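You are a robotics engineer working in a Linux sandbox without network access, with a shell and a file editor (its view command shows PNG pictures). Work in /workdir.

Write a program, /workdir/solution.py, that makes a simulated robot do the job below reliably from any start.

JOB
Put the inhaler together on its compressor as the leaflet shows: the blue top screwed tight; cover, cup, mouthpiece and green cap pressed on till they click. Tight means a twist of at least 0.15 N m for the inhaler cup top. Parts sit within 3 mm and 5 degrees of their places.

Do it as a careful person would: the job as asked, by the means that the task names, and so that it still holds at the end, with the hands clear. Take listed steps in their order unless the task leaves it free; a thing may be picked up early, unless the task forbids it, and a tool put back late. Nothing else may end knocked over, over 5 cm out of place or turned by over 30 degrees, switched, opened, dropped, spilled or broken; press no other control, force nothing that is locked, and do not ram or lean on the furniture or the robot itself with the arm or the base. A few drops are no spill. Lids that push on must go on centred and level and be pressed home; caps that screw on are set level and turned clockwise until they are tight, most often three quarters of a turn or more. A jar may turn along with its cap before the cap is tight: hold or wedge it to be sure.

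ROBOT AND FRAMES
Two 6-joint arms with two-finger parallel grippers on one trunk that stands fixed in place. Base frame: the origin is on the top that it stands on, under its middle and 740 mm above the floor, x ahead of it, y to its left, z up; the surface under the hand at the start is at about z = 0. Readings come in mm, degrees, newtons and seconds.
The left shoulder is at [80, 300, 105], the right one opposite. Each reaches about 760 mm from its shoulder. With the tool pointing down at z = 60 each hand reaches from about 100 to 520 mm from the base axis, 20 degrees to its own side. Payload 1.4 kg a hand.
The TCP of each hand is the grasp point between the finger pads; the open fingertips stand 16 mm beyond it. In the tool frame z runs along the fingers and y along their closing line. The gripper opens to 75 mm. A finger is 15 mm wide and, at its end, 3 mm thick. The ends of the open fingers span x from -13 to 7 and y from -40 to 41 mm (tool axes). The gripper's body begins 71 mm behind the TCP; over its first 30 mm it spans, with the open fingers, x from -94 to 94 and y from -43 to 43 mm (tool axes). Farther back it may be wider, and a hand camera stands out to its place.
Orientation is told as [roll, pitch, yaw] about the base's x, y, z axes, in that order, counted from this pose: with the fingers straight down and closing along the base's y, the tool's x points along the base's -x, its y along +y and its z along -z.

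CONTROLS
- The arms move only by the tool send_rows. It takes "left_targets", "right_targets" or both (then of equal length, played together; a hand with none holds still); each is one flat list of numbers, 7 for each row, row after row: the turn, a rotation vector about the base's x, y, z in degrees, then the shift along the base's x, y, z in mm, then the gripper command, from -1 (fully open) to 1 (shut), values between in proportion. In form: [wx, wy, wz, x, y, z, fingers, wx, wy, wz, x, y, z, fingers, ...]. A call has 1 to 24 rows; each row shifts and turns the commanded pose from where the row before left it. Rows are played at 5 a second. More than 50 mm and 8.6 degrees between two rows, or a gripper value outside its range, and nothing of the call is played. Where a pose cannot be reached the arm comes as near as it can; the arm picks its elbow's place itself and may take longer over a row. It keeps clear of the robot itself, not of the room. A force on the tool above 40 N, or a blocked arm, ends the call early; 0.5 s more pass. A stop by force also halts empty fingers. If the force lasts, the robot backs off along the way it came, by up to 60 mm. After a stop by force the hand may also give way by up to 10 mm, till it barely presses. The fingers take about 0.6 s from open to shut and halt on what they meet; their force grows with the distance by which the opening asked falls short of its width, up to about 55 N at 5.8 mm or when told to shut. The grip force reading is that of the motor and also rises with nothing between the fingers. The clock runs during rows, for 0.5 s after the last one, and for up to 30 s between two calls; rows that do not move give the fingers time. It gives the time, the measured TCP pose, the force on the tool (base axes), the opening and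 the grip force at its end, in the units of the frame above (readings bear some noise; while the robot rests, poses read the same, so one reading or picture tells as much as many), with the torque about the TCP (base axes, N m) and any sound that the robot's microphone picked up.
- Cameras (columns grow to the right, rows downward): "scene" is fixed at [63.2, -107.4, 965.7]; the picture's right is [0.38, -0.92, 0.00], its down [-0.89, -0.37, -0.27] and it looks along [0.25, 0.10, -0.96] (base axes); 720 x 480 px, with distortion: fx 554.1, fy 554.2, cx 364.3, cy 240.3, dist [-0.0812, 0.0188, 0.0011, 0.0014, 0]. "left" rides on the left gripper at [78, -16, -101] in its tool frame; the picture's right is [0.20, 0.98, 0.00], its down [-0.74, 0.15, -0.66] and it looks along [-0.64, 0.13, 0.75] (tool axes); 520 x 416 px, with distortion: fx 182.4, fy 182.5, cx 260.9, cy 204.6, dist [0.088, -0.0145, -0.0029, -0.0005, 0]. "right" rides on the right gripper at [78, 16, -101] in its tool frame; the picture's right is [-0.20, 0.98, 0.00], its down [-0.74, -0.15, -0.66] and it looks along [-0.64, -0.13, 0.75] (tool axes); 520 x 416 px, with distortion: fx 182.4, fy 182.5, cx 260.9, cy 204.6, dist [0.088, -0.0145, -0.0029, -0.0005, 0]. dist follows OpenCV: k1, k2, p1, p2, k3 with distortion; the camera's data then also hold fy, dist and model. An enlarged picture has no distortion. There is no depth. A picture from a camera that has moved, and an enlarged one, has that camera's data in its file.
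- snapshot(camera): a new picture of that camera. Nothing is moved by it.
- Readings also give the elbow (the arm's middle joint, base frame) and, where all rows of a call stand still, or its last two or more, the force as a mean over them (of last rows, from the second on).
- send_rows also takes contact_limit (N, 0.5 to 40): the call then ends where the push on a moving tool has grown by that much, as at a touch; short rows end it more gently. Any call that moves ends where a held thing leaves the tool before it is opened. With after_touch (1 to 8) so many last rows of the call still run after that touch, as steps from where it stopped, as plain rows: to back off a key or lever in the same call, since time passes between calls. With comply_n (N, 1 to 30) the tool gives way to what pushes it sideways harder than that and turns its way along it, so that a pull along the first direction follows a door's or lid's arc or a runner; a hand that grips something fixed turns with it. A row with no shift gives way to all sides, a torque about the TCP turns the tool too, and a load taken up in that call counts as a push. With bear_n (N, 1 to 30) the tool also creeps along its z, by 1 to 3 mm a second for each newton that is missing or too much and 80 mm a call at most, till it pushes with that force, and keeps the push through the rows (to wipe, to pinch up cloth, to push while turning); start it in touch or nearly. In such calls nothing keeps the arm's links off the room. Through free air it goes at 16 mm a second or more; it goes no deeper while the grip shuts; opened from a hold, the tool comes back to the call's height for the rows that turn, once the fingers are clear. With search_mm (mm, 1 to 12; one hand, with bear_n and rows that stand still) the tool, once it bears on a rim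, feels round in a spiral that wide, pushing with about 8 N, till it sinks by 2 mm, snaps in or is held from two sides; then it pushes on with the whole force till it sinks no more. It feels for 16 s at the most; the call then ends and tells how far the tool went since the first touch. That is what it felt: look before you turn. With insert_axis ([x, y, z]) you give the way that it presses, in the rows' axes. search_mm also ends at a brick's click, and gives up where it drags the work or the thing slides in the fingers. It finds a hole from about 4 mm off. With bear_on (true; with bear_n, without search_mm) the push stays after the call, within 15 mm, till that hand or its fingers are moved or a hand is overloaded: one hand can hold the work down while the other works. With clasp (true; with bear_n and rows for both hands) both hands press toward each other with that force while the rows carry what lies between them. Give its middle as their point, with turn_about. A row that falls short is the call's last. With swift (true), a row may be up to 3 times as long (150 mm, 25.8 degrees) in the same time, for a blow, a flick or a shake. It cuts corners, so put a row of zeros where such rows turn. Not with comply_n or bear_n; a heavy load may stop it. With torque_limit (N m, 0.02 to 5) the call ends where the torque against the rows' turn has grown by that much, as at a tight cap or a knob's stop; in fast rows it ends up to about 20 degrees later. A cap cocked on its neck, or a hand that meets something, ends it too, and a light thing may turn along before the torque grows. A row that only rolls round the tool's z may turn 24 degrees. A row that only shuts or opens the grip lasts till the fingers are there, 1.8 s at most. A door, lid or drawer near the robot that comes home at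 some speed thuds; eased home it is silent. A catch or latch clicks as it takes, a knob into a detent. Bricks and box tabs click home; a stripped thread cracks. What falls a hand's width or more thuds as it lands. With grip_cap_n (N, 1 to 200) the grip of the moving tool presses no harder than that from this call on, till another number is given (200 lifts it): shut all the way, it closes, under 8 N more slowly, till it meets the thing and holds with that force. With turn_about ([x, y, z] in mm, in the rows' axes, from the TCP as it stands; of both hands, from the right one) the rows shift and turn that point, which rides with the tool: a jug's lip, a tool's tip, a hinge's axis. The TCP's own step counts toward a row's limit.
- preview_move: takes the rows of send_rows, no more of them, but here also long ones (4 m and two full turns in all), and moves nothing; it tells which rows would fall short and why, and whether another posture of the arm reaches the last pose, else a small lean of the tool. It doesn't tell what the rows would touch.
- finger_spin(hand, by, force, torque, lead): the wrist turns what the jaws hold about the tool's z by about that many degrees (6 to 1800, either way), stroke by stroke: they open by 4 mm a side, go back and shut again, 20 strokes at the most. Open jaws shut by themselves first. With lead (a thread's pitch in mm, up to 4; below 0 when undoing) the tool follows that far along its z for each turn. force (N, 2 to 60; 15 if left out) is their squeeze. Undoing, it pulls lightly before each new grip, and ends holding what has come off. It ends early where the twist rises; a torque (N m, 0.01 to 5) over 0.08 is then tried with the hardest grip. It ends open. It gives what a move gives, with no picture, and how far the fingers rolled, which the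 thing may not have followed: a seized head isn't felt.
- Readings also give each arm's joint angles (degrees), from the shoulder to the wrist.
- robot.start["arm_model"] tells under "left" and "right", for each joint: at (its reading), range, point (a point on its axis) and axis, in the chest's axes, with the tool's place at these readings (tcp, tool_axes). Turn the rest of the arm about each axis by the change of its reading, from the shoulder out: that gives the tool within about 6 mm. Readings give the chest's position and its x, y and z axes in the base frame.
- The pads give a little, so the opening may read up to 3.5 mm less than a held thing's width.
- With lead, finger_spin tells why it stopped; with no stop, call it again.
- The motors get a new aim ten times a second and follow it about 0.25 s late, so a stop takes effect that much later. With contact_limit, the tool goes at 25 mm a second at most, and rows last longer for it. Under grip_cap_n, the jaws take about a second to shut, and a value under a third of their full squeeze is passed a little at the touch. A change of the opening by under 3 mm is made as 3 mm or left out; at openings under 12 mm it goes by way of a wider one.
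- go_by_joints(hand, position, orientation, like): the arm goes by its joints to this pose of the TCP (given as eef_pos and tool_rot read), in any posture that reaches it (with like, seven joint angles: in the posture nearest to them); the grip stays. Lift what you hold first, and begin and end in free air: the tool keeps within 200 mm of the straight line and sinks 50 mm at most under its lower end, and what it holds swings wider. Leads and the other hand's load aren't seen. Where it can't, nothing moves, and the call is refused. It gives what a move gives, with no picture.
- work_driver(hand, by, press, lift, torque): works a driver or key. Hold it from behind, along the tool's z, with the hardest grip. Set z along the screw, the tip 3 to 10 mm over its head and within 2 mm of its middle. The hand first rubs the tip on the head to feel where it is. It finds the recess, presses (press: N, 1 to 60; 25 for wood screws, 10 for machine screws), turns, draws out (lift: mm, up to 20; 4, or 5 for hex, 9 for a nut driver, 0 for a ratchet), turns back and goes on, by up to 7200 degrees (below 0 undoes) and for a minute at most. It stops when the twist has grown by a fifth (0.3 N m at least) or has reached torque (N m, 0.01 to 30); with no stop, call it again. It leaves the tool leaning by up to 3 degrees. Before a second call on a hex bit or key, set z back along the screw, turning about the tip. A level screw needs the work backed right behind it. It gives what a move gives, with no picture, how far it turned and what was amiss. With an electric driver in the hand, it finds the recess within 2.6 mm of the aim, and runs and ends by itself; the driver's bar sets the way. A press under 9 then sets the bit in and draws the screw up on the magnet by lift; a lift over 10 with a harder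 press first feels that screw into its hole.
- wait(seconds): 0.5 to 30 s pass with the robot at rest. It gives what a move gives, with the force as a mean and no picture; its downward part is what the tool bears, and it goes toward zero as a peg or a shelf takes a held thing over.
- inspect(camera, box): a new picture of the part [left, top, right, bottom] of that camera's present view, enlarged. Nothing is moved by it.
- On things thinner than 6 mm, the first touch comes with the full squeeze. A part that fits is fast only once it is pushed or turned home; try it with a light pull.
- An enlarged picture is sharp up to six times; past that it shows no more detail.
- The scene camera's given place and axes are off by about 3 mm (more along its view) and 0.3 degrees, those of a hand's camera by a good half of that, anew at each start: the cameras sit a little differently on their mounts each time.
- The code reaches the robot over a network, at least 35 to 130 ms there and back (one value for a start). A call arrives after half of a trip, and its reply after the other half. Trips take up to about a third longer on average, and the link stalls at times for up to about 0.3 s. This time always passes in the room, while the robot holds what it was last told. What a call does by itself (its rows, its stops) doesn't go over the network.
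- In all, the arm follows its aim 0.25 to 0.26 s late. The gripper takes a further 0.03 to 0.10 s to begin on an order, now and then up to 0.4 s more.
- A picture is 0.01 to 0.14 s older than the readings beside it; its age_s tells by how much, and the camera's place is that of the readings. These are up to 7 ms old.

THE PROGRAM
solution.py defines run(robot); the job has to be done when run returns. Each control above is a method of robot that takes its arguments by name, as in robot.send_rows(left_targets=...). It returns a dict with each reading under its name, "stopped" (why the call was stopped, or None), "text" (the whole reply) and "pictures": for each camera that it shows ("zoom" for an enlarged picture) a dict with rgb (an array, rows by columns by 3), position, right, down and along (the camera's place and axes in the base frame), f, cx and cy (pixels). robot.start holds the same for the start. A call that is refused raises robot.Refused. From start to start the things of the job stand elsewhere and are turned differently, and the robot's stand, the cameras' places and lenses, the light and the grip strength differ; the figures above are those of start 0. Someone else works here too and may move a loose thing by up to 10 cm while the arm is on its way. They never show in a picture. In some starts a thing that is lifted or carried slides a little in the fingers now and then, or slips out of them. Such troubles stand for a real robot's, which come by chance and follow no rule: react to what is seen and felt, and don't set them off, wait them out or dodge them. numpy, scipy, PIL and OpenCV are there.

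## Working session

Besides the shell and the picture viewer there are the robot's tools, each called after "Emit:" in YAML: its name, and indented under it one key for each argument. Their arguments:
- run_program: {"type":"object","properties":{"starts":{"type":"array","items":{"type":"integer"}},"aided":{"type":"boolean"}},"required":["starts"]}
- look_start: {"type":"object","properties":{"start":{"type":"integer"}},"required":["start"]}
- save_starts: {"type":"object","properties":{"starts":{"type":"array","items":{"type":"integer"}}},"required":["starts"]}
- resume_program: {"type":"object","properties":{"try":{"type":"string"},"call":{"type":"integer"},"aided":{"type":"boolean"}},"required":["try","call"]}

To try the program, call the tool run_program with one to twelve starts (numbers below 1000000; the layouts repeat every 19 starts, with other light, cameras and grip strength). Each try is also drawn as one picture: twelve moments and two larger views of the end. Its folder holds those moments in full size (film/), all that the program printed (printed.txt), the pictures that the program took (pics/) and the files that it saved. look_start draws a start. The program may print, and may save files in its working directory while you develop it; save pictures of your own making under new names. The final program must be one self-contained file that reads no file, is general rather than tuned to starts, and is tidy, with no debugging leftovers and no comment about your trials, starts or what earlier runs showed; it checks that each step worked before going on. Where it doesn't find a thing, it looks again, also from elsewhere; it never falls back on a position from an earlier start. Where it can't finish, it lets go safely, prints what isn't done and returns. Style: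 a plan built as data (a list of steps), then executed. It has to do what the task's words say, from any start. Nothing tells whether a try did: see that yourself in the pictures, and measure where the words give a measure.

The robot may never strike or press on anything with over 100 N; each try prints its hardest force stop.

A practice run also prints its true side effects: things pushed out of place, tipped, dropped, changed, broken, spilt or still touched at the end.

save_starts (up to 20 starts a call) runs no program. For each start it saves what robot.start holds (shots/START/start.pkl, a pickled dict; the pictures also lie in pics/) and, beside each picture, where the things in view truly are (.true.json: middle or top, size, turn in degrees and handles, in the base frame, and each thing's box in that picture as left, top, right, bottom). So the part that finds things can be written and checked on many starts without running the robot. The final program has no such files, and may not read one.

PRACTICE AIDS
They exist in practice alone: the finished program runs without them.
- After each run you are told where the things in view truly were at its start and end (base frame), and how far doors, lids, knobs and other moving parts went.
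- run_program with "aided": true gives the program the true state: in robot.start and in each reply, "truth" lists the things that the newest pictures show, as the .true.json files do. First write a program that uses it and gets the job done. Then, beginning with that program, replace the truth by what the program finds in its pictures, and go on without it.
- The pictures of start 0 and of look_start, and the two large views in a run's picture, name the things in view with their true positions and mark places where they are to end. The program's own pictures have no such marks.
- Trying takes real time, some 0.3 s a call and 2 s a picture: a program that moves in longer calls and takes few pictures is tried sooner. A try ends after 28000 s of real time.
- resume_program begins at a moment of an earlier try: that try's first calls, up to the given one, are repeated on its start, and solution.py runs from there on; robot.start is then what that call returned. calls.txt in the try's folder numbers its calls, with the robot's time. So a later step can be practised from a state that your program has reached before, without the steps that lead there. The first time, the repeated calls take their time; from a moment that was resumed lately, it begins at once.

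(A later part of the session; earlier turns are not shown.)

```bash
cd /workdir && ls && wc -l src/*.py && cat build.sh && cat src/geo.py src/models.py
```

```text
ba_small.pkl
build.sh
pics
runs
shots
solution.py
src
src_bak_018
start0
tools
worlds
   190 src/arm.py
   159 src/debug.py
    18 src/e1.py
    31 src/e2.py
    26 src/e3.py
    23 src/e4.py
    37 src/e5.py
    20 src/e6.py
    34 src/exp_common.py
   229 src/eyes.py
   192 src/find.py
   182 src/geo.py
   368 src/job.py
   209 src/models.py
   285 src/plan.py
     1 src/two.py
   447 src/vision.py
    24 src/x1.py
    44 src/x2.py
    40 src/x3.py
  2559 total
#!/bin/bash
# build.sh [extra pieces]
cd /workdir/src; cat geo.py vision.py models.py arm.py find.py plan.py eyes.py job.py $(for f in "$@"; do echo $f.py; done) > ../solution.py; cd ..; python -c "import ast;ast.parse(open('solution.py').read())"; wc -l solution.py
import contextlib
import functools
import itertools
import math
from collections import Counter, namedtuple

import cv2
import numpy as np
from scipy.sparse.csgraph import dijkstra
from scipy.spatial import ConvexHull
from scipy.spatial.transform import Rotation

UP = np.array([0.0, 0.0, 1.0])
TOOL_DOWN = np.diag([-1.0, 1.0, -1.0])
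SIDE = {"left": 1.0, "right": -1.0}
OTHER = {"left": "right", "right": "left"}


# ---------------------------------------------------------------- geometry

def unit(v):
    v = np.asarray(v, float)
    return v / max(np.linalg.norm(v), 1e-12)


def turn(rotvec_deg):
    return cv2.Rodrigues(np.radians(np.asarray(rotvec_deg, float)))[0]


def turn_of(R):
    return np.degrees(Rotation.from_matrix(R).as_rotvec())


def angle(a, b):
    return math.degrees(math.atan2(np.linalg.norm(np.cross(a, b)), np.dot(a, b)))


def swing(a, b):
    """The least rotation that takes direction a to direction b."""
    return turn(unit(np.cross(a, b)) * angle(a, b))


def heading(deg):
    return np.array([math.cos(math.radians(deg)), math.sin(math.radians(deg)), 0.0])


def bearing(v):
    return math.degrees(math.atan2(v[1], v[0]))


def wrap(deg):
    return (deg + 180.0) % 360.0 - 180.0


def spin(axis, deg):
    """Rotations about the x, y or z axis (0, 1, 2) by one angle or an array of them."""
    a = np.radians(deg)
    i, j = (axis + 1) % 3, (axis + 2) % 3
    R = np.zeros(np.shape(a) + (3, 3))
    R[..., axis, axis] = 1.0
    R[..., i, i] = R[..., j, j] = np.cos(a)
    R[..., j, i], R[..., i, j] = np.sin(a), -np.sin(a)
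    return R


def pose(R=np.eye(3), p=(0, 0, 0)):
    T = np.zeros(np.broadcast_shapes(np.shape(R)[:-2], np.shape(p)[:-1]) + (4, 4))
    T[..., :3, :3], T[..., :3, 3], T[..., 3, 3] = R, p, 1.0
    return T


def inv(T):
    return pose(T[:3, :3].T, -T[:3, :3].T @ T[:3, 3])


def apply(T, points):
    return np.asarray(points, float) @ T[:3, :3].T + T[:3, 3]


def shifted(T, by):
    return pose(T[..., :3, :3], T[..., :3, 3] + by)


def turned(T, rotvec_deg, about):
    R = turn(rotvec_deg)
    return pose(R @ T[:3, :3], about + R @ (T[:3, 3] - about))


def backed(T, by):
    """The tool drawn back along its fingers."""
    return shifted(T, -by * T[..., :3, 2])


def gap(A, B):
    """Distance (mm) and angle (degrees) between two poses."""
    return np.linalg.norm(A[:3, 3] - B[:3, 3]), np.linalg.norm(turn_of(A[:3, :3] @ B[:3, :3].T))


def blend(A, B, s):
    return pose(turn(turn_of(B[:3, :3] @ A[:3, :3].T) * s) @ A[:3, :3], A[:3, 3] + (B[:3, 3] - A[:3, 3]) * s)


def axes(z, x_hint):
    z = unit(z)
    x = unit(np.asarray(x_hint, float) - np.dot(x_hint, z) * z)
    return np.column_stack([x, np.cross(z, x), z])


def tool_axes(yaw, lean=0.0):
    """Fingers down with the camera behind them, seen along yaw; then leaning forward by lean."""
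    return spin(2, yaw) @ spin(1, np.negative(lean)) @ TOOL_DOWN


def off_segment(points, a, b):
    """Distance of points from the straight piece between a and b."""
    d, span = points - a, b - a
    s = np.clip(np.sum(d * span, -1) / np.sum(span * span, -1), 0, 1)
    return np.linalg.norm(d - s[..., None] * span, axis=-1)


# ---------------------------------------------------------------- arm kinematics

FOOT = {hand: np.array([60.0, 300.0 * s, 105.0]) for hand, s in SIDE.items()}
UPPER_ARM, FOREARM, WRIST_LINK = 264.0, math.hypot(245.0, 60.0), 74.0
FOREARM_RISE = math.degrees(math.atan2(60.0, 245.0))
WRIST_IN_TOOL = np.array([-44.0, 0.0, -166.2])
JOINT_LOW = np.array([-148.0, -88.0, 25.0, -88.0, 15.0, -118.0])
JOINT_HIGH = np.array([148.0, 118.0, 175.0, 88.0, 165.0, 118.0])
STIFFNESS = np.radians([80.0, 80.0, 80.0, 10.0, 10.0, 10.0])  # N m per degree


def chain(hand, q):
    """Tool pose, joint points and joint axes for six joint angles, or for an array of such."""
    s = SIDE[hand]
    q = np.moveaxis(np.asarray(q, float), -1, 0)
    plane = spin(2, -s * q[0])
    shoulder = FOOT[hand] + 20.0 * plane[..., 0]
    elbow = shoulder + UPPER_ARM * (plane @ spin(1, q[1]))[..., 2]
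    knuckle = elbow + FOREARM * (plane @ spin(1, q[1] + q[2] - FOREARM_RISE))[..., 2]
    link = plane @ spin(1, q[1] + q[2] + q[3] - 180.0)
    wrist = knuckle - WRIST_LINK * link[..., 2]
    R = link @ spin(0, s * (q[4] - 90.0)) @ spin(2, s * q[5]) @ TOOL_DOWN
    across = plane[..., 1]
    points = np.stack([shoulder - 20.0 * plane[..., 0], shoulder, elbow, knuckle, wrist, wrist], -2)
    joint_axes = np.stack([-s * plane[..., 2], across, across, across, s * link[..., 0], -s * R[..., 2]], -2)
    return pose(R, wrist - R @ WRIST_IN_TOOL), points, joint_axes


def joints_for(hand, T):
    """Joint angles for tool poses, with the elbow up. A pose that is too far gives a stretched arm."""
    s = SIDE[hand]
    R = T[..., :3, :3]
    w = T[..., :3, 3] + R @ WRIST_IN_TOOL - FOOT[hand]
    yaw = np.arctan2(w[..., 1], w[..., 0])
    R = spin(2, -np.degrees(yaw)) @ R
    lean = np.arctan2(R[..., 0, 2], -R[..., 2, 2])
    side = np.arcsin(np.clip(R[..., 1, 2], -1, 1))
    r = np.hypot(w[..., 0], w[..., 1]) - 20.0 - WRIST_LINK * np.sin(lean)
    h = w[..., 2] + WRIST_LINK * np.cos(lean)
    d = np.clip(np.hypot(r, h), 20.0, UPPER_ARM + FOREARM - 1e-6)
    q2 = np.arctan2(r, h) - np.arccos((UPPER_ARM ** 2 + d * d - FOREARM ** 2) / (2 * UPPER_ARM * d))
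    q3 = math.radians(FOREARM_RISE) + np.arccos((d * d - UPPER_ARM ** 2 - FOREARM ** 2) / (2 * UPPER_ARM * FOREARM))
    ahead = np.cos(lean)[..., None] * R[..., 0, :] + np.sin(lean)[..., None] * R[..., 2, :]
    q6 = np.arctan2(-ahead[..., 1], -ahead[..., 0])
    return np.degrees(np.stack([-s * yaw, q2, q3, math.pi - lean - q2 - q3, math.pi / 2 + s * side, s * q6], -1))


def joint_room(q):
    """Degrees left to the nearest joint limit; below zero where q is out of reach."""
    return np.minimum(q - JOINT_LOW, JOINT_HIGH - q).min(-1)


def joint_rates(hand, q, point=None):
    """For each joint: how a point on the tool shifts (mm) and the tool turns (degrees) per degree."""
    T, points, joint_axes = chain(hand, q)
    point = T[..., :3, 3] if point is None else point
    return np.concatenate([np.radians(np.cross(joint_axes, point[..., None, :] - points)), joint_axes], -1)


def lead_for(hand, q, force, point=None):
    """By how much the soft joints must be aimed past q to push with a force (N) at a point of the tool."""
    return np.degrees(joint_rates(hand, q, point)[..., :3]) @ force / 1000.0 / STIFFNESS


# ---------------------------------------------------------------- the things of the job (mm)

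MAT, WHITE = np.array([-0.23, -0.34, 0.1, 0.12]), np.array([0.0, 0.0, 0.08, 0.11])
PALE_BLUE = np.array([-0.13, -0.16, 0.07, 0.08])
BOARD_TOP, DECK, SOCKET, SPIGOT = 8.0, 75.6, -45.8, 39.9
BOARD_HALF, MAT_HALF = np.array([265.0, 135.0]), np.array([260.0, 130.0])
PITCH = 3.0
PEG = np.array([161.0, 65.0, 0.0])


def corners(*spans):
    return np.array(list(itertools.product(*spans)), float)


def board_shape():
    (x, y), z = MAT_HALF, BOARD_TOP
    lines = [line for s in (1, -1) for line in (((12 - x, s * y, z), (x - 12, s * y, z), (0, s, 0), BRIGHTER_OUT),
                                                ((s * x, 12 - y, z), (s * x, y - 12, z), (s, 0, 0), BRIGHTER_OUT))]
    return Group([Hull(corners(*np.outer(BOARD_HALF, (-1, 1)), (0, z - 0.3))), Print(UP, lines, spacing=2.0)])


def compressor_shape():
    body = Block((-84.8, -54.8, 10.8), (84.8, 54.8, DECK), 9.0)
    spigot = Lathe([(0, -1, -1), (3.8, -1, -1), (3.8, 0), (3.8, 11.4, 0), (2.0, 13.3, 0), (0, 13.3)])
    socket = Lathe([(0, -1, -1), (15, -1, -1), (15, 0), (15, 8.5), (14, 9.8), (11, 9.8), (10, 8.5), (10, 0), (0, 0)])
    disc = Print(UP, circles=[(np.array([SPIGOT, 0, DECK]), 21.9, CREASE)])
    return Group([body, disc, (spigot, pose(p=(SPIGOT, 0, DECK))), (socket, pose(p=(SOCKET, 0, DECK)))])


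def mouthpiece_shape(colour):
    body = Lathe([(0, 16), (11.4, 16, -1), (11.4, 0), (14.45, 0), (14.45, 38), (11, 38), (11, 45.7), (8.3, 45.7),
                  (8.3, 20, -1), (0, 20)])
    spout = Lathe([(0, 9, -1), (9.05, 9, -1), (9.05, 13, 0), (9, 24.8, 0), (7.05, 40.6, 0), (7.05, 48.5), (7.9, 48.5),
                   (7.9, 51.5), (5.9, 51.5), (5.9, 30, -1), (0, 30)])
    placing = pose(axes(spin(1, -18.0)[:, 0], (0, 1, 0)) @ np.diag([1.3, 1, 1]), (0, 0, 22.5))
    return Group([body, (spout, placing)], colour)


def hand_shape(width):
    """The fingers and the gripper's body, in the tool's frame."""
    sections = ((-5, 6, 16, 2.5), (-19, 7, 0, 5), (-36, 7, -20, 10), (-72, 7, -48, 30), (-95, 7, -56, 30))
    fingers = [Hull([(x, s * (width / 2 + t), z) for back, front, z, thick in pair for x in (back, front)
                     for t in (0, thick)]) for s in (1, -1) for pair in (sections[:3], sections[2:])]
    return Group(fingers + [Hull(corners((-95, 11), (-70, 70), (-54, -90))), Hull(corners((-75, -12), (-32, 32), (-90, -190)))])


def hand_balls(hand):
    """Spheres that fill the shut fingers, the gripper's body and its camera: middle, radius, finger (1, -1 or 0)."""
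    rows = ((14.5, 1.5, (5.5, 0.5, -4.5)), (9, 2, (5, -3, -10)), (2, 2.8, (4.5, -5, -14.5)), (-7, 3.7, (3.5, -9, -21)),
            (-18, 5.5, (1.5, -14, -29)), (-31, 9, (-1, -21, -40)), (-46, 14, (-5, -32, -58)), (-58, 12, (-84,)))
    balls = [(x, s * r, z, r, s) for z, r, xs in rows for x in xs for s in (1, -1)]
    balls += [(x, y, -74, 19, 0) for x in (-5, -42, -79) for y in (-33, 0, 33)]
    balls += [(-44, 0, z, 33, 0) for z in (-105, -135, -165)]
    balls += [(x, -SIDE[hand] * x / 5, -112, 11, 0) for x in (5, 25, 45, 65)] + [(88, -SIDE[hand] * 17, -105, 20, 0)]
    return np.array(balls, float)


HAND_BALLS = {hand: hand_balls(hand) for hand in SIDE}
FINGERTIPS = 30  # so many of the spheres come first
LINK_BALLS = np.array([np.r_[np.eye(6)[k] * (1 - s) + np.eye(6)[k + 1] * s, radius]
                       for k, radius, count in ((1, 46, 6), (2, 46, 6), (3, 40, 2)) for s in np.arange(count) / count])


def hand_middles(hand, T, width):
    """Where the hand's spheres lie, for one or many tool poses and openings."""
    balls = HAND_BALLS[hand]
    local = balls[:, :3] + np.multiply.outer(np.divide(width, 2), np.outer(balls[:, 4], (0, 1, 0)))
    return local @ np.swapaxes(T[..., :3, :3], -1, -2) + T[..., None, :3, 3]


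class Part:
    """A loose part: its shape, where the fingers can hold it and how it sits on the compressor.

    bands: (radius, from, to) of its straight walls; seat: its pose on the compressor; squeeze: the grip (N);
    rests: (turn, height, likelihood) of its ways to lie. Heights over the seat: clear, of what stands there;
    sink, of the rim that takes it; rise, of where it rests before it is pressed or screwed home.
    """

    def __init__(self, shape, bands, seat, sink, squeeze, rests, clicks=False, play=14.0, length=0.0, stroke=0,
                 rise=1.0, clear=0.0):
        self.shape, self.bands, self.seat, self.sink, self.squeeze = shape, bands, seat, sink, squeeze
        self.round, self.clicks, self.play = isinstance(shape, Lathe), clicks, play
        self.length, self.stroke, self.rise, self.clear = length, stroke, rise, max(clear, sink)
        self.flips = [np.eye(4)] + [pose(spin(1, 180), UP * length)] * (self.round and length > 0)
        self.points = np.unique(np.vstack(shape.pieces).round(1), axis=0)
        self.rests = [(R, -(self.points @ R[2]).min(), likely) for R, likely in rests]


def on_deck(x, height, yaw=0.0):
    return pose(spin(2, yaw), (x, 0, DECK + height))


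def rests_of(steady, *others):
    return [(spin(1, tilt), 1.0 if tilt in steady else 0.0) for tilt in (*steady, *others)]


PARTS = {
    "filter": Part(Lathe([(0, 0), (8.2, 0), (9.3, 1.3), (9.3, 20.7), (8.2, 22), (0, 22)], np.array([0.08, 0.53, 0.1, 0.17])),
                   [(9.3, 1.5, 20.5)], on_deck(SOCKET, 0), 10.0, 8.0, rests_of((0, 90)), length=22.0),
    "cover": Part(Lathe([(0, 23), (15.5, 23, -1), (15.5, 0), (18.5, 0), (18.5, 22.7), (16.5, 25.9), (0, 25.9)],
                        np.array([-0.035, -0.055, 0.07, 0.1])),
                  [(18.5, 0, 22.5)], on_deck(SOCKET, 0), 10.0, 25.0, rests_of((0,), 90, 180), clicks=True, clear=22.0),
    "cup": Part(Lathe([(0, 0), (16.7, 0), (18.9, 2), (18.9, 38), (17.2, 38, 0), (17.2, 47, 0), (16.5, 48), (15.5, 48),
                       (15.5, 20, -1), (0, 20)], np.array([-0.07, -0.08, 0.11, 0.17]), clear=True),
                [(18.9, 2, 38)], on_deck(SPIGOT, 0), 13.0, 25.0, rests_of((0, 90), 180), clicks=True, play=22.0),
    "cone": Part(Lathe([(0, 0), (12.7, 0), (12.7, 1, 0), (7.6, 8.2), (7.45, 21, 0), (6, 28.3, 0), (6, 44.7), (5.1, 46), (0, 46)],
                       np.array([0.58, 0.87, 0.25, 0.3])),
                 [(6.0, 29, 44.5)], on_deck(SPIGOT, 16.4), 32.0, 12.0, rests_of((0,), 98.5)),
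    "top": Part(Lathe([(0, 12), (18.5, 12, -1), (18.5, 0), (21.8, 0), (21.8, 14), (14.4, 22), (14.4, 26), (11.35, 26), (11.35, 40.4),
                       (10.3, 42.1), (8.8, 42.1), (8.8, 20, -1), (0, 20)], np.array([-0.62, -0.64, 0.27, 0.24])),
                [(21.8, 0, 14), (11.35, 26, 40.4)], on_deck(SPIGOT, 39.4), 9.5, 25.0, rests_of((0,), 90, 110.5, 180), stroke=75, rise=9.0, clear=23.0),
    "mouthpiece": Part(mouthpiece_shape(np.array([0.01, 0.02, 0.08, 0.12])),
                       [(14.45, 0, 38), (11.0, 38, 45.7)], on_deck(SPIGOT, 65.4, -90), 16.0, 25.0,
                       [(spin(1, 90) @ spin(2, s * 85.3), 1.0) for s in (1, -1)] + rests_of((), 0, 41), clicks=True, play=10.0, length=45.7, rise=7.0),
    "cap": Part(Lathe([(0, 10), (11.3, 10, -1), (11.3, 0), (14.4, 0), (14.4, 10.8), (13.1, 13.2), (0, 13.2)],
                      np.array([-0.7, 0.07, 0.3, 0.22])),
                [(14.4, 0, 10.8)], on_deck(SPIGOT, 103.4), 8.0, 25.0, rests_of((0,), 90, 180), clicks=True),
}
SHAPES = {
    "board": board_shape(),
    "peg": Lathe([(0, 8, -1), (10, 8, -1), (10, 21, -1), (0, 21)]),
    "plates": Group([Hull(corners((20, 100), (200 * s, 400 * s), (0, 10))) for s in (1, -1)]),
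    "compressor": compressor_shape(),
    "leaflet": Hull([(x, y, z) for x in (-230, 230) for y, z in ((-2, 0), (120, 268), (195, 0), (195, 268))]),
    **{name: part.shape for name, part in PARTS.items()},
}


class World:
    """Where the things are believed to be. Parts on their seats follow the compressor.

    handled counts how often each part was taken; shunned lists the tool poses at which the present step went wrong.
    """

    def __init__(self):
        self.places, self.doubted, self.fitted = {"plates": np.eye(4)}, set(), []
        self.handled, self.shunned = Counter(), []

    def put(self, name, T):
        if name in PARTS:
            points = apply(T, PARTS[name].points)
            T = shifted(T, UP * max(0.0, np.max(BOARD_TOP * (self.inside_board(points) > 3) - points[:, 2]) - 0.7))
        if name == "compressor":
            for part in filter(self.on_seat, PARTS):
                self.places[part] = T @ inv(self.places[name]) @ self.places[part]
                self.doubted |= {part} - set(self.fitted)
        if name == "board":
            self.places["peg"] = T @ pose(p=PEG)
        self.places[name] = T
        self.doubted.discard(name)

    def seat(self, name):
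        return self.places["compressor"] @ PARTS[name].seat

    def on_seat(self, name):
        """Whether a part was last seen on its seat, however high and however turned."""
        if name not in self.places or "compressor" not in self.places:
            return False
        x, y, z = apply(inv(self.seat(name)), self.places[name][:3, 3])
        return math.hypot(x, y) < 6 and -6 < z < PARTS[name].sink + 4

    def stands(self, name, high):
        """Whether a part was last seen upright on its seat, and no higher than this."""
        if not self.on_seat(name):
            return False
        off = inv(self.seat(name)) @ self.places[name]
        return math.hypot(*off[:2, 3]) < 3 and off[2, 3] < high and angle(off[:3, 2], UP) < 7

    def yaw_left(self, name, T):
        """By how much a part at pose T has yet to turn clockwise."""
        return 0.0 if PARTS[name].round else wrap(bearing(T[:3, 0]) - bearing(self.seat(name)[:3, 0]))

    def is_home(self, name):
        return self.stands(name, 2.8) and abs(self.yaw_left(name, self.places[name])) < 4

    def righted(self, name):
        """Where a part is. One that stands on its seat is upright and centred, whatever the picture says."""
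        T = self.places[name]
        if not self.stands(name, PARTS[name].sink + 3):
            return T
        seat = self.seat(name)[:3, 3]
        return pose(levelled(T)[:3, :3], seat + UP * max(0.0, T[2, 3] - seat[2]))

    def things(self, skip=()):
        return [(SHAPES[name], T) for name, T in self.places.items() if name not in skip]

    def inside_board(self, point):
        """How far a point lies within the board's outline."""
        return (BOARD_HALF - np.abs(apply(inv(self.places["board"]), point)[..., :2])).min(-1)

    def off_board(self, point):
        """The way from a point out over the board's nearest edge."""
        local = apply(inv(self.places["board"]), point)[:2]
        k = np.argmin(BOARD_HALF - np.abs(local))
        return self.places["board"][:3, k] * np.sign(local[k])

    def level(self, point):
        """The height of what lies under a point."""
        return DECK if point[2] > DECK else BOARD_TOP * np.clip(0.75 + self.inside_board(point) / 20.0, 0, 1)

    def room(self, points, skip=()):
        """Distance from each point to the table and the things on it."""
        room = points[..., 2].copy()
        for shape, T in self.things(skip):
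            near = np.sum((points - apply(T, shape.centre)) ** 2, -1) < (shape.radius + 65.0) ** 2
            room[near] = np.minimum(room[near], shape.depth(apply(inv(T), points[near])))
        return room
```

```bash
cd /workdir && cat src/plan.py src/arm.py
```

```text
# ---------------------------------------------------------------- planning holds and ways

STANDOFF, HOVER, FULL_PUSH = 42.0, 12.0, 24.0
FINGER_ENDS = np.array([(7.0, 0, 16), (-6.0, 0, 16)])
STEP = 15
TURNS = pose(spin(2, np.arange(0.0, 360.0, STEP)))


def dislike(value, needed, ample):
    """Nothing where a margin is ample, rising steeply to where it is just enough, and endless below that."""
    lack = np.clip((ample - value) / (ample - needed), 0, 1)
    return np.where(value < needed, np.inf, lack ** 2 + 3 * lack ** 8)


def pad_margin(points):
    """How far points in the tool's frame lie within the outline of the finger pads."""
    x, z = points[..., 0], points[..., 2]
    return np.min([7 - x, 16 - z, (x + 19 - 0.875 * z) / 1.33, z + 12], 0)


Holds = namedtuple("Holds", "name tools widths costs")


@functools.cache
def holds_of(name):
    """The ways to hold a part across its axis. tools[k, turn] are in the part's frame."""
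    part = PARTS[name]
    found, stoutest = [], max(band[0] for band in part.bands)
    for (radius, low, high), lean in itertools.product(part.bands, range(-170, 181, 10)):
        R, wall = tool_axes(0, lean), np.outer(np.arange(low + 0.5, high - 0.5, 0.5), UP)
        for height in np.arange(low - 12, high + 16, np.clip((high - low) / 12, 1.0, 3.0 if part.round else 1.5)):
            tcps = corners(np.arange(-14, 15.0), [0], [height])
            touch = np.min([np.clip((pad_margin((wall - tcps[:, None] + UP * off) @ R) - 0.5) / 4, 0, 1).sum(1) * 0.5
                            for off in (-1.5, 1.5)], 0)
            beyond = ((tcps[:, None] + FINGER_ENDS @ R.T)[..., 0] * np.sign(lean)).max(1)
            touch *= (beyond < 0.73 * stoutest) | (abs(R[0, 2]) < 0.6)
            k = np.argmax(np.minimum(touch, 13) - 0.12 * np.abs(tcps[:, 0] + 3 * R[0, 0]))
            if touch[k] > 1.0:
                found.append((pose(R, tcps[k]), 2 * radius, 1.5 * dislike(touch[k], 0.0, 11.0)))
    for s, beyond in itertools.product((1, -1) if part.length else (), (0.45 * stoutest, 0.7 * stoutest)):
        found.append((pose(axes((1, 0, 0), (0, s, 0)), (beyond - 16, 0, part.length / 2)), part.length, 1.0))
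    tools, widths, costs = map(np.array, zip(*found))
    tools, costs = TURNS @ tools[:, None], costs[:, None]

    def room(opened, off=0.0):
        middles = hand_middles("left", tools[:, :1] if part.round else tools, widths[:, None] + opened)
        return (part.shape.depth(middles + UP * off) - HAND_BALLS["left"][:, 3]).min(-1) + np.zeros(len(TURNS))

    costs = costs + np.where((room(0.0) < -0.3) | (room(part.play) < 1.5), np.inf, 0.0)
    costs += 0.8 * sum(np.minimum(room(0.0, off), room(0.0, -off)) < -0.3 for off in (1.0, 2.0))
    costs += 0.0 if part.round else dislike(room(part.play), 0.5, 4.5)
    usable = np.isfinite(costs).any(1)
    return Holds(name, tools[usable], widths[usable], costs[usable])


def holds_with(held):
    """The ways to hold a part, and as the last of them the way that it is held now."""
    name, tools, widths, costs = holds_of(held.name)
    now = np.where(PARTS[name].round | (np.arange(len(TURNS)) == 0), 6.0, np.inf)
    return Holds(name, np.vstack([tools, [TURNS @ inv(held.grip)]]), np.r_[widths, held.width], np.vstack([costs, now]))


def robot_room(arm, points):
    """Distance from points to the robot's pole, its feet and its other arm."""
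    other = arm.rig.arms[OTHER[arm.hand]]
    T, joints, _ = chain(other.hand, other.q)
    rods = [(np.zeros(3), UP * 1000, 30), (np.zeros(3), UP, 55), *((foot * (1, 1, 0), foot, 45) for foot in FOOT.values()),
            (joints[1], joints[2], 48), (joints[2], joints[3], 48), (joints[3], joints[4], 45),
            (joints[4], apply(T, (-35, 0, -70)), 62), (apply(T, (-20, 0, -70)), apply(T, (0, 0, -10)), 45),
            (joints[4], apply(T, (88, 0, -105)), 38)]
    return np.min([off_segment(points, a, b) - radius for a, b, radius in rods], 0)


def clearance(world, arm, q, width, skip=()):
    """The room left round the fingertips and round the rest of the arm, for many postures."""
    T, joints, _ = chain(arm.hand, q + arm.error[:6])
    hand, links = hand_middles(arm.hand, T, width) + arm.error[6:], LINK_BALLS[6:, :6] @ joints
    radii = np.r_[HAND_BALLS[arm.hand][:, 3], LINK_BALLS[6:, 6]]
    room = world.room(np.concatenate([hand, links], -2), skip) - radii
    own = np.minimum(robot_room(arm, hand[:, FINGERTIPS - 2:]), off_segment(hand[:, FINGERTIPS - 2:], joints[:, None, 1], joints[:, None, 2]) - 45)
    own = np.concatenate([own, robot_room(arm, links[:, 3:]) - 10], 1) - np.r_[radii[FINGERTIPS - 2:-8], radii[-5:]]
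    return room[:, :FINGERTIPS].min(1), np.minimum(room[:, FINGERTIPS:].min(1), own.min(1) - 8)


def camera_height(tool):
    return tool[..., 2, :] @ (78.0, 0.0, -101.0, 1.0)


def lift_for(world, name, P):
    """How far a part at pose P has to be lifted to come free."""
    x, y, z = apply(inv(world.seat(name)), P[:3, 3])
    return max(25.0, PARTS[name].clear + HOVER - z) if math.hypot(x, y) < 15 and z > -15 else 25.0


def strain(world, arm, holds, P, costs, lift, pressing):
    """The costs of the holds, grown by how awkward each is for a part at pose P; endless where the arm can't."""
    name, part = holds.name, PARTS[holds.name]
    tools = P @ holds.tools
    slope = np.abs(tools[..., 2, 1])
    cost = np.where((slope < 0.45) & (tools[..., 2, 2] < 0.1), costs + 8 * slope ** 2, np.inf)

    def add(judge):
        live = np.isfinite(cost)
        if live.any():
            cost[live] += judge(tools[live], np.broadcast_to(holds.widths[:, None], live.shape)[live])

    def reach(T, _):
        q = arm.joints_at(T)
        ends = backed(T, STANDOFF), shifted(T, UP * lift)
        spare = np.min([joint_room(q)] + [joint_room(arm.joints_at(end)) + 2 for end in ends], 0)
        toll = dislike(spare, 2.5, 14.0) + 0.3 * dislike(q[:, 2], 30.0, 70.0) + 0.4 * (1 + T[:, 2, 2])
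        if P[2, 3] > DECK - 6:
            eye = camera_height(T) - DECK
            toll += dislike(eye, -70.0, 30.0) + 1.2 * np.clip((15 - eye) / 30, 0, 1)
        for failed in world.shunned:
            alike = np.clip((np.einsum("nij,ij->n", T[:, :3, :3], failed[:3, :3]) - 2.6) / 0.4, 0, 1)
            toll += 1.2 * alike * (np.linalg.norm(T[:, :3, 3] - failed[:3, 3], axis=1) < 90)
        if pressing:
            lead = lead_for(arm.hand, q, -UP * FULL_PUSH)
            toll += dislike(joint_room(q + lead), -6.0, 8.0) + np.abs(lead).max(1) / 40
        return toll

    def room(opened, back, needed):
        def judge(T, width):
            tips, rest = clearance(world, arm, arm.joints_at(backed(T, back)), width + opened, (name,))
            return (dislike(tips, needed, needed + 6.0) + dislike(rest, 2.5, 24.0)) / 2
        return judge

    for judge in (reach, room(part.play, 0.0, -0.5), room(0.0, 0.0, -0.5), room(part.play, STANDOFF / 2, 1.5),
                  room(part.play, STANDOFF, 1.5)):
        add(judge)
    return cost


def swept(cost, steps):
    """The worst that each hold meets while its part is turned clockwise on its seat by some steps."""
    return np.max([np.roll(cost, k, -1) for k in range(steps + 1)], 0)


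def free_spots(world, name, count=4):
    """Roomy, flat places for setting a part down on its way."""
    grid = corners(np.arange(170.0, 430.0, 10.0), np.arange(-260.0, 261.0, 10.0), [0]).reshape(26, 53, 3)
    room = np.min([np.minimum(SHAPES[n].depth(apply(inv(T), grid + UP * 20)), 90) for n, T in world.places.items()
                   if n not in (name, "board", "plates")], 0)
    score = np.where(np.abs(world.inside_board(grid)) > PARTS[name].shape.radius + 8, room, 0)
    spots = [grid[i, j] for value, i, j in peaks(score - 0.06 * np.abs(grid[..., 1]), count, 9) if value > 35]
    return [spot + UP * world.level(spot) for spot in spots]


Move = namedtuple("Move", "arm width start pick goal final sweep", defaults=[0.0])


def table_stops(world, name):
    """The poses in which a part may be set down on its way."""
    part = PARTS[name]
    for spot, (R, height, steady) in itertools.product(free_spots(world, name), part.rests):
        for yaw in range(0, 360 * bool(steady), 360 if part.round and R[2, 2] > 0.99 else 45):
            P = pose(spin(2, yaw) @ R, spot + UP * height)
            yield shifted(P, (spot - apply(P, part.shape.centre)) * (1, 1, 0))


def plan_move(world, arms, name, set_aside=False):
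    """The first move of the best series that takes a part to its seat, if need be with stops for a new hold.

    The part may arrive turned any way; the less it has to turn clockwise afterwards, the better.
    """
    holder = next((a for a, arm in enumerate(arms) if arm.held), None)
    holds = holds_of(name) if holder is None else holds_with(arms[holder].held)
    part, stop_cost = PARTS[name], 3.0 + world.handled[name] / 2
    steps = np.arange(len(TURNS))
    turning = np.where(steps < 23, steps / 10, 0.3) * (not part.round)

    def strains(P, costs=holds.costs, pressing=False):
        return np.array([strain(world, arm, holds, P, costs, lift_for(world, name, P), pressing) for arm in arms])

    def merged(cost):
        return cost.min(-1, keepdims=True) if part.round else cost

    if holder is None:
        starts = [world.righted(name) @ flip for flip in part.flips]
        tables = [strains(P) for P in starts]
    else:
        starts, tables = [arms[holder].tool @ arms[holder].held.grip], [np.full((len(arms), *holds.costs.shape), np.inf)]
        tables[0][holder, -1, 0] = 0.0
    stations, seat = starts + [world.seat(name)], len(starts)
    arrival = strains(stations[seat], 0.0, pressing=part.clicks and part.round)
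    arrival = swept(arrival, part.stroke // STEP)
    tables.append(holds.costs + np.min([np.roll(arrival, -k, -1) + turning[k] for k in steps], 0))
    taking, fitting = merged(np.min(tables[:seat], 0)), merged(tables[seat])
    direct = (taking + fitting).min()
    if set_aside or direct > taking.min() + fitting.min() + stop_cost or not np.isfinite(direct):
        stations += table_stops(world, name)
        tables += map(strains, stations[seat + 1:])
    flat = np.array([merged(table).ravel() for table in tables])
    legs = np.array([(row + flat).min(1) for row in flat]) + stop_cost
    left, following = dijkstra(np.where(np.isfinite(legs), legs, 0), indices=seat, return_predecessors=True)
    start = np.argmin(left[:seat])
    to = seat + 1 + np.argmin(np.r_[legs[start, seat + 1:], np.inf]) if set_aside else following[start]
    if not seat <= to < len(stations) or not np.isfinite(legs[start, to]):
        raise Setback(f"no way to take the {name} to its place")
    a, k, both = np.unravel_index(np.argmin(flat[start] + flat[to]), fitting.shape)
    first, last = (tables[s][a, k].argmin() if part.round else both for s in (start, to))
    if to == seat:
        last = np.argmin(arrival[a, k] + np.roll(turning, first))
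    pick, place = stations[start] @ holds.tools[k, first], stations[to] @ holds.tools[k, last]
    goal = place @ inv(pick) @ stations[start]
    return Move(arms[a], holds.widths[k], stations[start], pick, goal, to == seat)


def plan_turn(world, arms, name):
    """A hold from above on a part that stands on its seat, for the first of the strokes that turn it clockwise."""
    part, holds, P = PARTS[name], holds_of(name), world.righted(name)
    if not world.stands(name, part.sink + 3):
        raise Setback(f"the {name} sits askew")
    way = 195.0 if part.stroke else (world.yaw_left(name, P) + 20) % 360 - 20
    needed = max(0, math.ceil((way - 4) / STEP))
    stout = np.where(np.isclose(holds.widths, 2 * part.bands[0][0]), 0.0, np.inf)[:, None]
    home = pose(P[:3, :3], world.seat(name)[:3, 3])
    strains = np.array([strain(world, arm, holds, home, stout, part.sink, part.clicks) for arm in arms])
    own = holds.costs + 2.5 * part.clicks * (1 + holds.tools[..., 2, 2])

    def costs(begin, end):
        return own + np.roll(swept(strains, end - begin), begin, -1)

    to_come = 0.35 * np.arange(needed, -1, -1.0)
    for begin in () if part.stroke else range(needed - 1, 0, -1):
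        to_come[begin] = 2.0 + min(costs(begin, end).min() + to_come[end] for end in range(begin + 1, needed + 1))
    total, steps = min((costs(0, end).min() + to_come[end], end) for end in range(min(needed, 1), needed + 1))
    if not np.isfinite(total):
        raise Setback(f"no way to take hold of the {name} on its seat")
    a, k, first = np.unravel_index(np.argmin(costs(0, steps)), strains.shape)
    sweep = way if steps == needed else STEP * steps
    return Move(arms[a], holds.widths[k], P, P @ holds.tools[k, first], turned(P, -UP * sweep, P[:3, 3]),
                steps == needed, sweep)


def route(world, arm, goal, wanted=22.0):
    """Corners of a way through free air to a posture, with whatever the hand holds."""
    start, skip = arm.q, (arm.held.name,) if arm.held else ()
    weights = np.array([1.3, 1.2, 1.0, 0.7, 0.6, 0.4])
    if joint_room(goal) < -1.5:
        raise Setback(f"out of the {arm.hand} arm's reach")

    def room(q):
        tips, rest = clearance(world, arm, q, arm.width if not arm.held else arm.held.width, skip)
        if arm.held:
            T = arm.tool_at(q) @ arm.held.grip
            points = PARTS[arm.held.name].points[::4] @ np.swapaxes(T[:, :3, :3], 1, 2) + T[:, None, :3, 3]
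            tips = np.minimum(tips, world.room(points, skip).min(1))
        return np.min([tips, rest, arm.tool_at(q)[:, 2, 3] - 75], 0)

    ends = np.array([start, goal])
    end_room, end_places = room(ends), arm.tool_at(ends)[:, :3, 3]

    def free(q):
        away = np.linalg.norm(arm.tool_at(q)[:, None, :3, 3] - end_places, axis=-1)
        return room(q) >= np.minimum(wanted, (end_room - 3.0 + wanted / 60 * np.maximum(away - 8, 0)).min(1))

    rng = np.random.default_rng(1)
    nodes = start + (goal - start) * rng.choice([0, 0, 0.25, 0.5, 0.75, 1, 1], (500, 1))
    nodes = nodes + rng.normal(size=nodes.shape) * rng.choice([6, 14, 28], (500, 1)) - (0, 8, 4, 4, 0, 0)
    nodes = np.vstack([arm.joints_at(shifted(arm.tool_at(ends), UP * rise)) for rise in (30, 60, 100)] + [nodes])
    nodes = np.clip(nodes, JOINT_LOW + 3, JOINT_HIGH - 3)
    nodes = np.vstack([ends, nodes[free(nodes)][:160]])
    lengths = np.linalg.norm((nodes[:, None] - nodes) * weights, axis=-1) + 12.0
    checked = set()
    for _ in range(400):
        _, following = dijkstra(lengths, indices=1, return_predecessors=True)
        path = [0]
        while path[-1] > 1 or len(path) == 1:
            path.append(following[path[-1]])
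        if path[-1] < 0:
            break
        for a, b in zip(path, path[1:]):
            if (a, b) not in checked and not free(np.linspace(nodes[a], nodes[b], int(lengths[a, b] / 1.5))).all():
                lengths[a, b] = lengths[b, a] = 0
                break
            checked.add((a, b))
        else:
            return nodes[path[1:]]
    if wanted > 5:
        return route(world, arm, goal, wanted / 2)
    raise Setback(f"no free way for the {arm.hand} arm")


# ---------------------------------------------------------------- the arms

class Setback(Exception):
    """A move or a step did not go as planned."""


class Rig:
    """The robot with its latest readings and what it has heard."""

    def __init__(self, robot):
        self.robot, self.readings, self.clicks = robot, dict(robot.start), 0
        self.arms = {hand: Arm(self, hand) for hand in SIDE}

    def call(self, control, **arguments):
        reply = getattr(self.robot, control)(**arguments)
        self.readings.update(reply)
        for hand, arm in self.arms.items():
            if f"{hand}_eef_pos" in reply:
                arm.update()
        heard = str(reply.get("heard"))
        self.clicks += ("snap" in heard or "click" in heard) - ("pop" in heard)
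        return reply

    def picture(self, camera, box=None):
        if box is None:
            reply = self.call("snapshot", camera=camera)
        else:
            reply = self.call("inspect", camera=camera, box=[float(b) for b in box])
        return next(iter(reply["pictures"].values()))


class Arm:
    """One arm. It is aimed past its goal by the slack that friction leaves in each joint.

    error holds what pictures have taught about it: an offset for each joint's reading and a shift.
    """

    def __init__(self, rig, hand):
        self.rig, self.hand = rig, hand
        self.update()
        self.aim, self.width, self.held = self.q, 75.0, None
        self.slack, self.droop = np.array([0.38, 0.7, 0.85, 0.85, 0.5, 0.5]), np.array([0, 0.1, 0.1, 0.1, 0, 0])
        self.error, self.doubt = np.zeros(9), np.diag([1.0, 0.7, 0.9, 2.0, 2.3, 2.8, 4.0, 4.0, 2.0]) ** 2

    def read(self, name):
        return self.rig.readings[f"{self.hand}_{name}"]

    def update(self):
        turning = Rotation.from_euler("xyz", self.read("tool_rot"), degrees=True).as_matrix()
        self.told = pose(turning @ TOOL_DOWN, self.read("eef_pos"))

    @property
    def q(self):
        return joints_for(self.hand, self.told)

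    @property
    def tool(self):
        return self.tool_at(self.q)

    def tool_at(self, q):
        return shifted(chain(self.hand, q + self.error[:6])[0], self.error[6:])

    def joints_at(self, T):
        return joints_for(self.hand, shifted(T, -self.error[6:])) - self.error[:6]

    def take_aim(self):
        """Make the commanded pose known again, after the start or a stop."""
        q = np.clip(self.q, JOINT_LOW, JOINT_HIGH)
        T = chain(self.hand, q)[0]
        angles = Rotation.from_matrix(T[:3, :3] @ TOOL_DOWN).as_euler("xyz", degrees=True)
        with contextlib.suppress(self.rig.robot.Refused):
            self.rig.call("go_by_joints", hand=self.hand, position=T[:3, 3].tolist(), orientation=angles.tolist())
            self.aim = q

    def play(self, aims, last_width=None, **options):
        """Send the joints' aims, one row each, or more where the step is too long for one."""
        aims = np.vstack([self.aim, np.clip(aims, JOINT_LOW, JOINT_HIGH)])
        rows = []
        for a, b in zip(aims, aims[1:]):
            far, wide = gap(*chain(self.hand, [a, b])[0])
            tools = chain(self.hand, np.linspace(a, b, 2 + int(max(far / 44.0, wide / 7.6))))[0]
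            rows += [np.r_[turn_of(B[:3, :3] @ A[:3, :3].T), B[:3, 3] - A[:3, 3], 1.0 - self.width / 37.5]
                     for A, B in zip(tools, tools[1:])]
        if last_width is not None:
            self.width = last_width
            rows += [np.r_[np.zeros(6), 1.0 - last_width / 37.5]] * 2
        for k in range(0, len(rows), 24):
            targets = {f"{self.hand}_targets": np.ravel(rows[k:k + 24]).tolist()}
            stopped = self.rig.call("send_rows", **targets, **options)["stopped"]
            if stopped:
                self.take_aim()
                raise Setback(f"the {self.hand} arm stopped: {stopped}")
        self.aim = aims[-1]

    def follow(self, corners, pace=1.0, lead=0.0, **options):
        """Go through joint postures, easing in and out."""
        path = np.vstack([self.q, corners])
        path = np.vstack([np.linspace(a, b, 6)[:-1] for a, b in zip(path, path[1:])] + [path[-1]])
        tools = chain(self.hand, path)[0]
        length = np.r_[0, np.cumsum([max(np.divide(gap(A, B), (26.0, 4.5))) + 1e-9 for A, B in zip(tools, tools[1:])])]
        s = np.linspace(0, 1, int(length[-1] / pace + 2 * math.sqrt(length[-1] / pace)) + 3)
        s = (s + s * s * (3 - 2 * s)) / 2
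        goals = np.column_stack([np.interp(s * length[-1], length, joint) for joint in path.T])
        ways, stuck = [np.zeros(6)], goals[0]
        for goal in goals[1:]:
            moved = np.abs(goal - stuck) > 0.06
            ways.append(np.where(moved, np.sign(goal - stuck), ways[-1]))
            stuck = np.where(moved, goal, stuck)
        aims = goals + np.array(ways) * self.slack - self.droop + np.outer(s, np.broadcast_to(lead, 6))
        self.doubt = self.doubt + DRIFT * min(1.0, 0.015 + length[-1] / 16)
        self.play(np.vstack([aims[1:], aims[-1], aims[-1]]), **options)
        return ways[-1] * (np.abs(goals[-1] - goals[-3]) > 0.15)

    def go(self, corners, pace=1.0):
        """Follow a way through free air and learn the joints' slack from where they come to rest."""
        way = self.follow(corners, pace)
        goal = np.atleast_2d(corners)[-1]
        miss = self.q - goal
        if np.abs(miss).max() > 3.5 or gap(self.tool, self.tool_at(goal))[0] > 14:
            self.take_aim()
            raise Setback(f"the {self.hand} arm fell short")
        miss = np.clip(miss, -0.6, 0.6)
        self.slack, self.droop = self.slack - 0.1 * miss * way, self.droop + 0.1 * miss * np.abs(way)

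    def line(self, *tools):
        """Joint postures along straight lines through these tool poses."""
        tools = [self.tool, *tools]
        way = self.joints_at(np.array([blend(A, B, s) for A, B in zip(tools, tools[1:]) for s in (1 / 3, 2 / 3, 1)]))
        if joint_room(way).min() < -1.5:
            raise Setback(f"out of the {self.hand} arm's reach")
        return way

    def arc(self, first, axis, sweep):
        """Joint postures that turn a tool pose clockwise about an upright axis, as far as they are in reach."""
        turns = np.linspace(0, sweep, 2 + int(abs(sweep) / 7.6))
        way = self.joints_at(np.array([turned(first, -UP * a, axis) for a in turns]))
        return way[:1 + np.argmax(np.r_[joint_room(way[1:]) < 1, True])]

    def rates(self, point):
        """How far a point of the tool shifts for a degree of each joint."""
        return joint_rates(self.hand, self.q, apply(self.told, point))[:, :3]

    def trim(self, point, goal, within):
        """Bring a point of the tool to a goal with short pulses, stronger ones for a joint that sticks."""
        share, weights, boost = np.array([0, 0.6, 0.35, 1, 1, 0]), np.array([1, 1, 0.15]), np.zeros(6)
        for _ in range(8):
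            q, miss = self.q, goal - apply(self.tool, point)
            miss[2] *= abs(miss[2]) > 2.0
            if np.linalg.norm(miss) < within:
                break
            rates = self.rates(point) * weights
            shared = rates.T * share
            step = share * (shared.T @ np.linalg.solve(shared @ shared.T + 0.01 * np.eye(3), miss * weights))
            step = step * (np.abs(step) * np.linalg.norm(rates, axis=1) > 0.22) / max(1.0, np.abs(step).max() / 1.2)
            way = np.sign(step)
            self.play(q + step - self.droop + np.outer([1.0, 1.0, 1.0, 0.3, 0.3], way * (self.slack + boost)))
            boost += np.clip(0.6 * (q + step - self.q) * way, -0.15, 0.2)

    def dip(self, point, depth):
        """Lower a point of the tool by the shoulder alone. Friction holds the other joints, so it keeps its line."""
        turning = np.r_[np.linspace(0, depth / -self.rates(point)[1, 2], 7)[[0, 1, 2, 3, 4, 5, 6, 6, 6]]]
        self.play(self.q - self.droop + np.outer(turning + self.slack[1], np.eye(6)[1]))

    def stir(self, point, sideways, down):
        """Urge a point of the tool round in a circle and then down (N), on top of the push that it has."""
        forces = [heading(a) * sideways for a in range(0, 361, 45)] + [-UP * down * s for s in (0, 0.5, 1, 1, 0.5, 0, 0)]
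        leads = np.array([lead_for(self.hand, self.q, force, apply(self.told, point)) for force in forces])
        self.play(self.aim + leads + np.tanh(leads / 0.2) * self.slack)

    def check_hold(self):
        """Make sure by the fingers' opening that the part is still between them."""
        held = self.held
        if not -4.5 < self.read("opening") - held.width < 2.5:
            self.held = None
            raise Setback(f"the {held.name} isn't in the hand")

    def fingers(self, width, force=None):
        """Open or shut the fingers and wait till they stand still."""
        self.play([self.q - self.droop], min(width, 75.0), **({} if force is None else {"grip_cap_n": force}))
        for _ in range(4 if force else 0):
            before = self.read("opening")
            self.play([self.aim])
            if abs(self.read("opening") - before) < 0.3:
                break


DRIFT = np.diag([0.25, 0.25, 0.3, 0.7, 0.9, 1.4, 1.5, 1.5, 1.5]) ** 2
PARKED = {hand: joints_for(hand, pose(tool_axes(70 * s, 10), (130, 490 * s, 150))) for hand, s in SIDE.items()}
```

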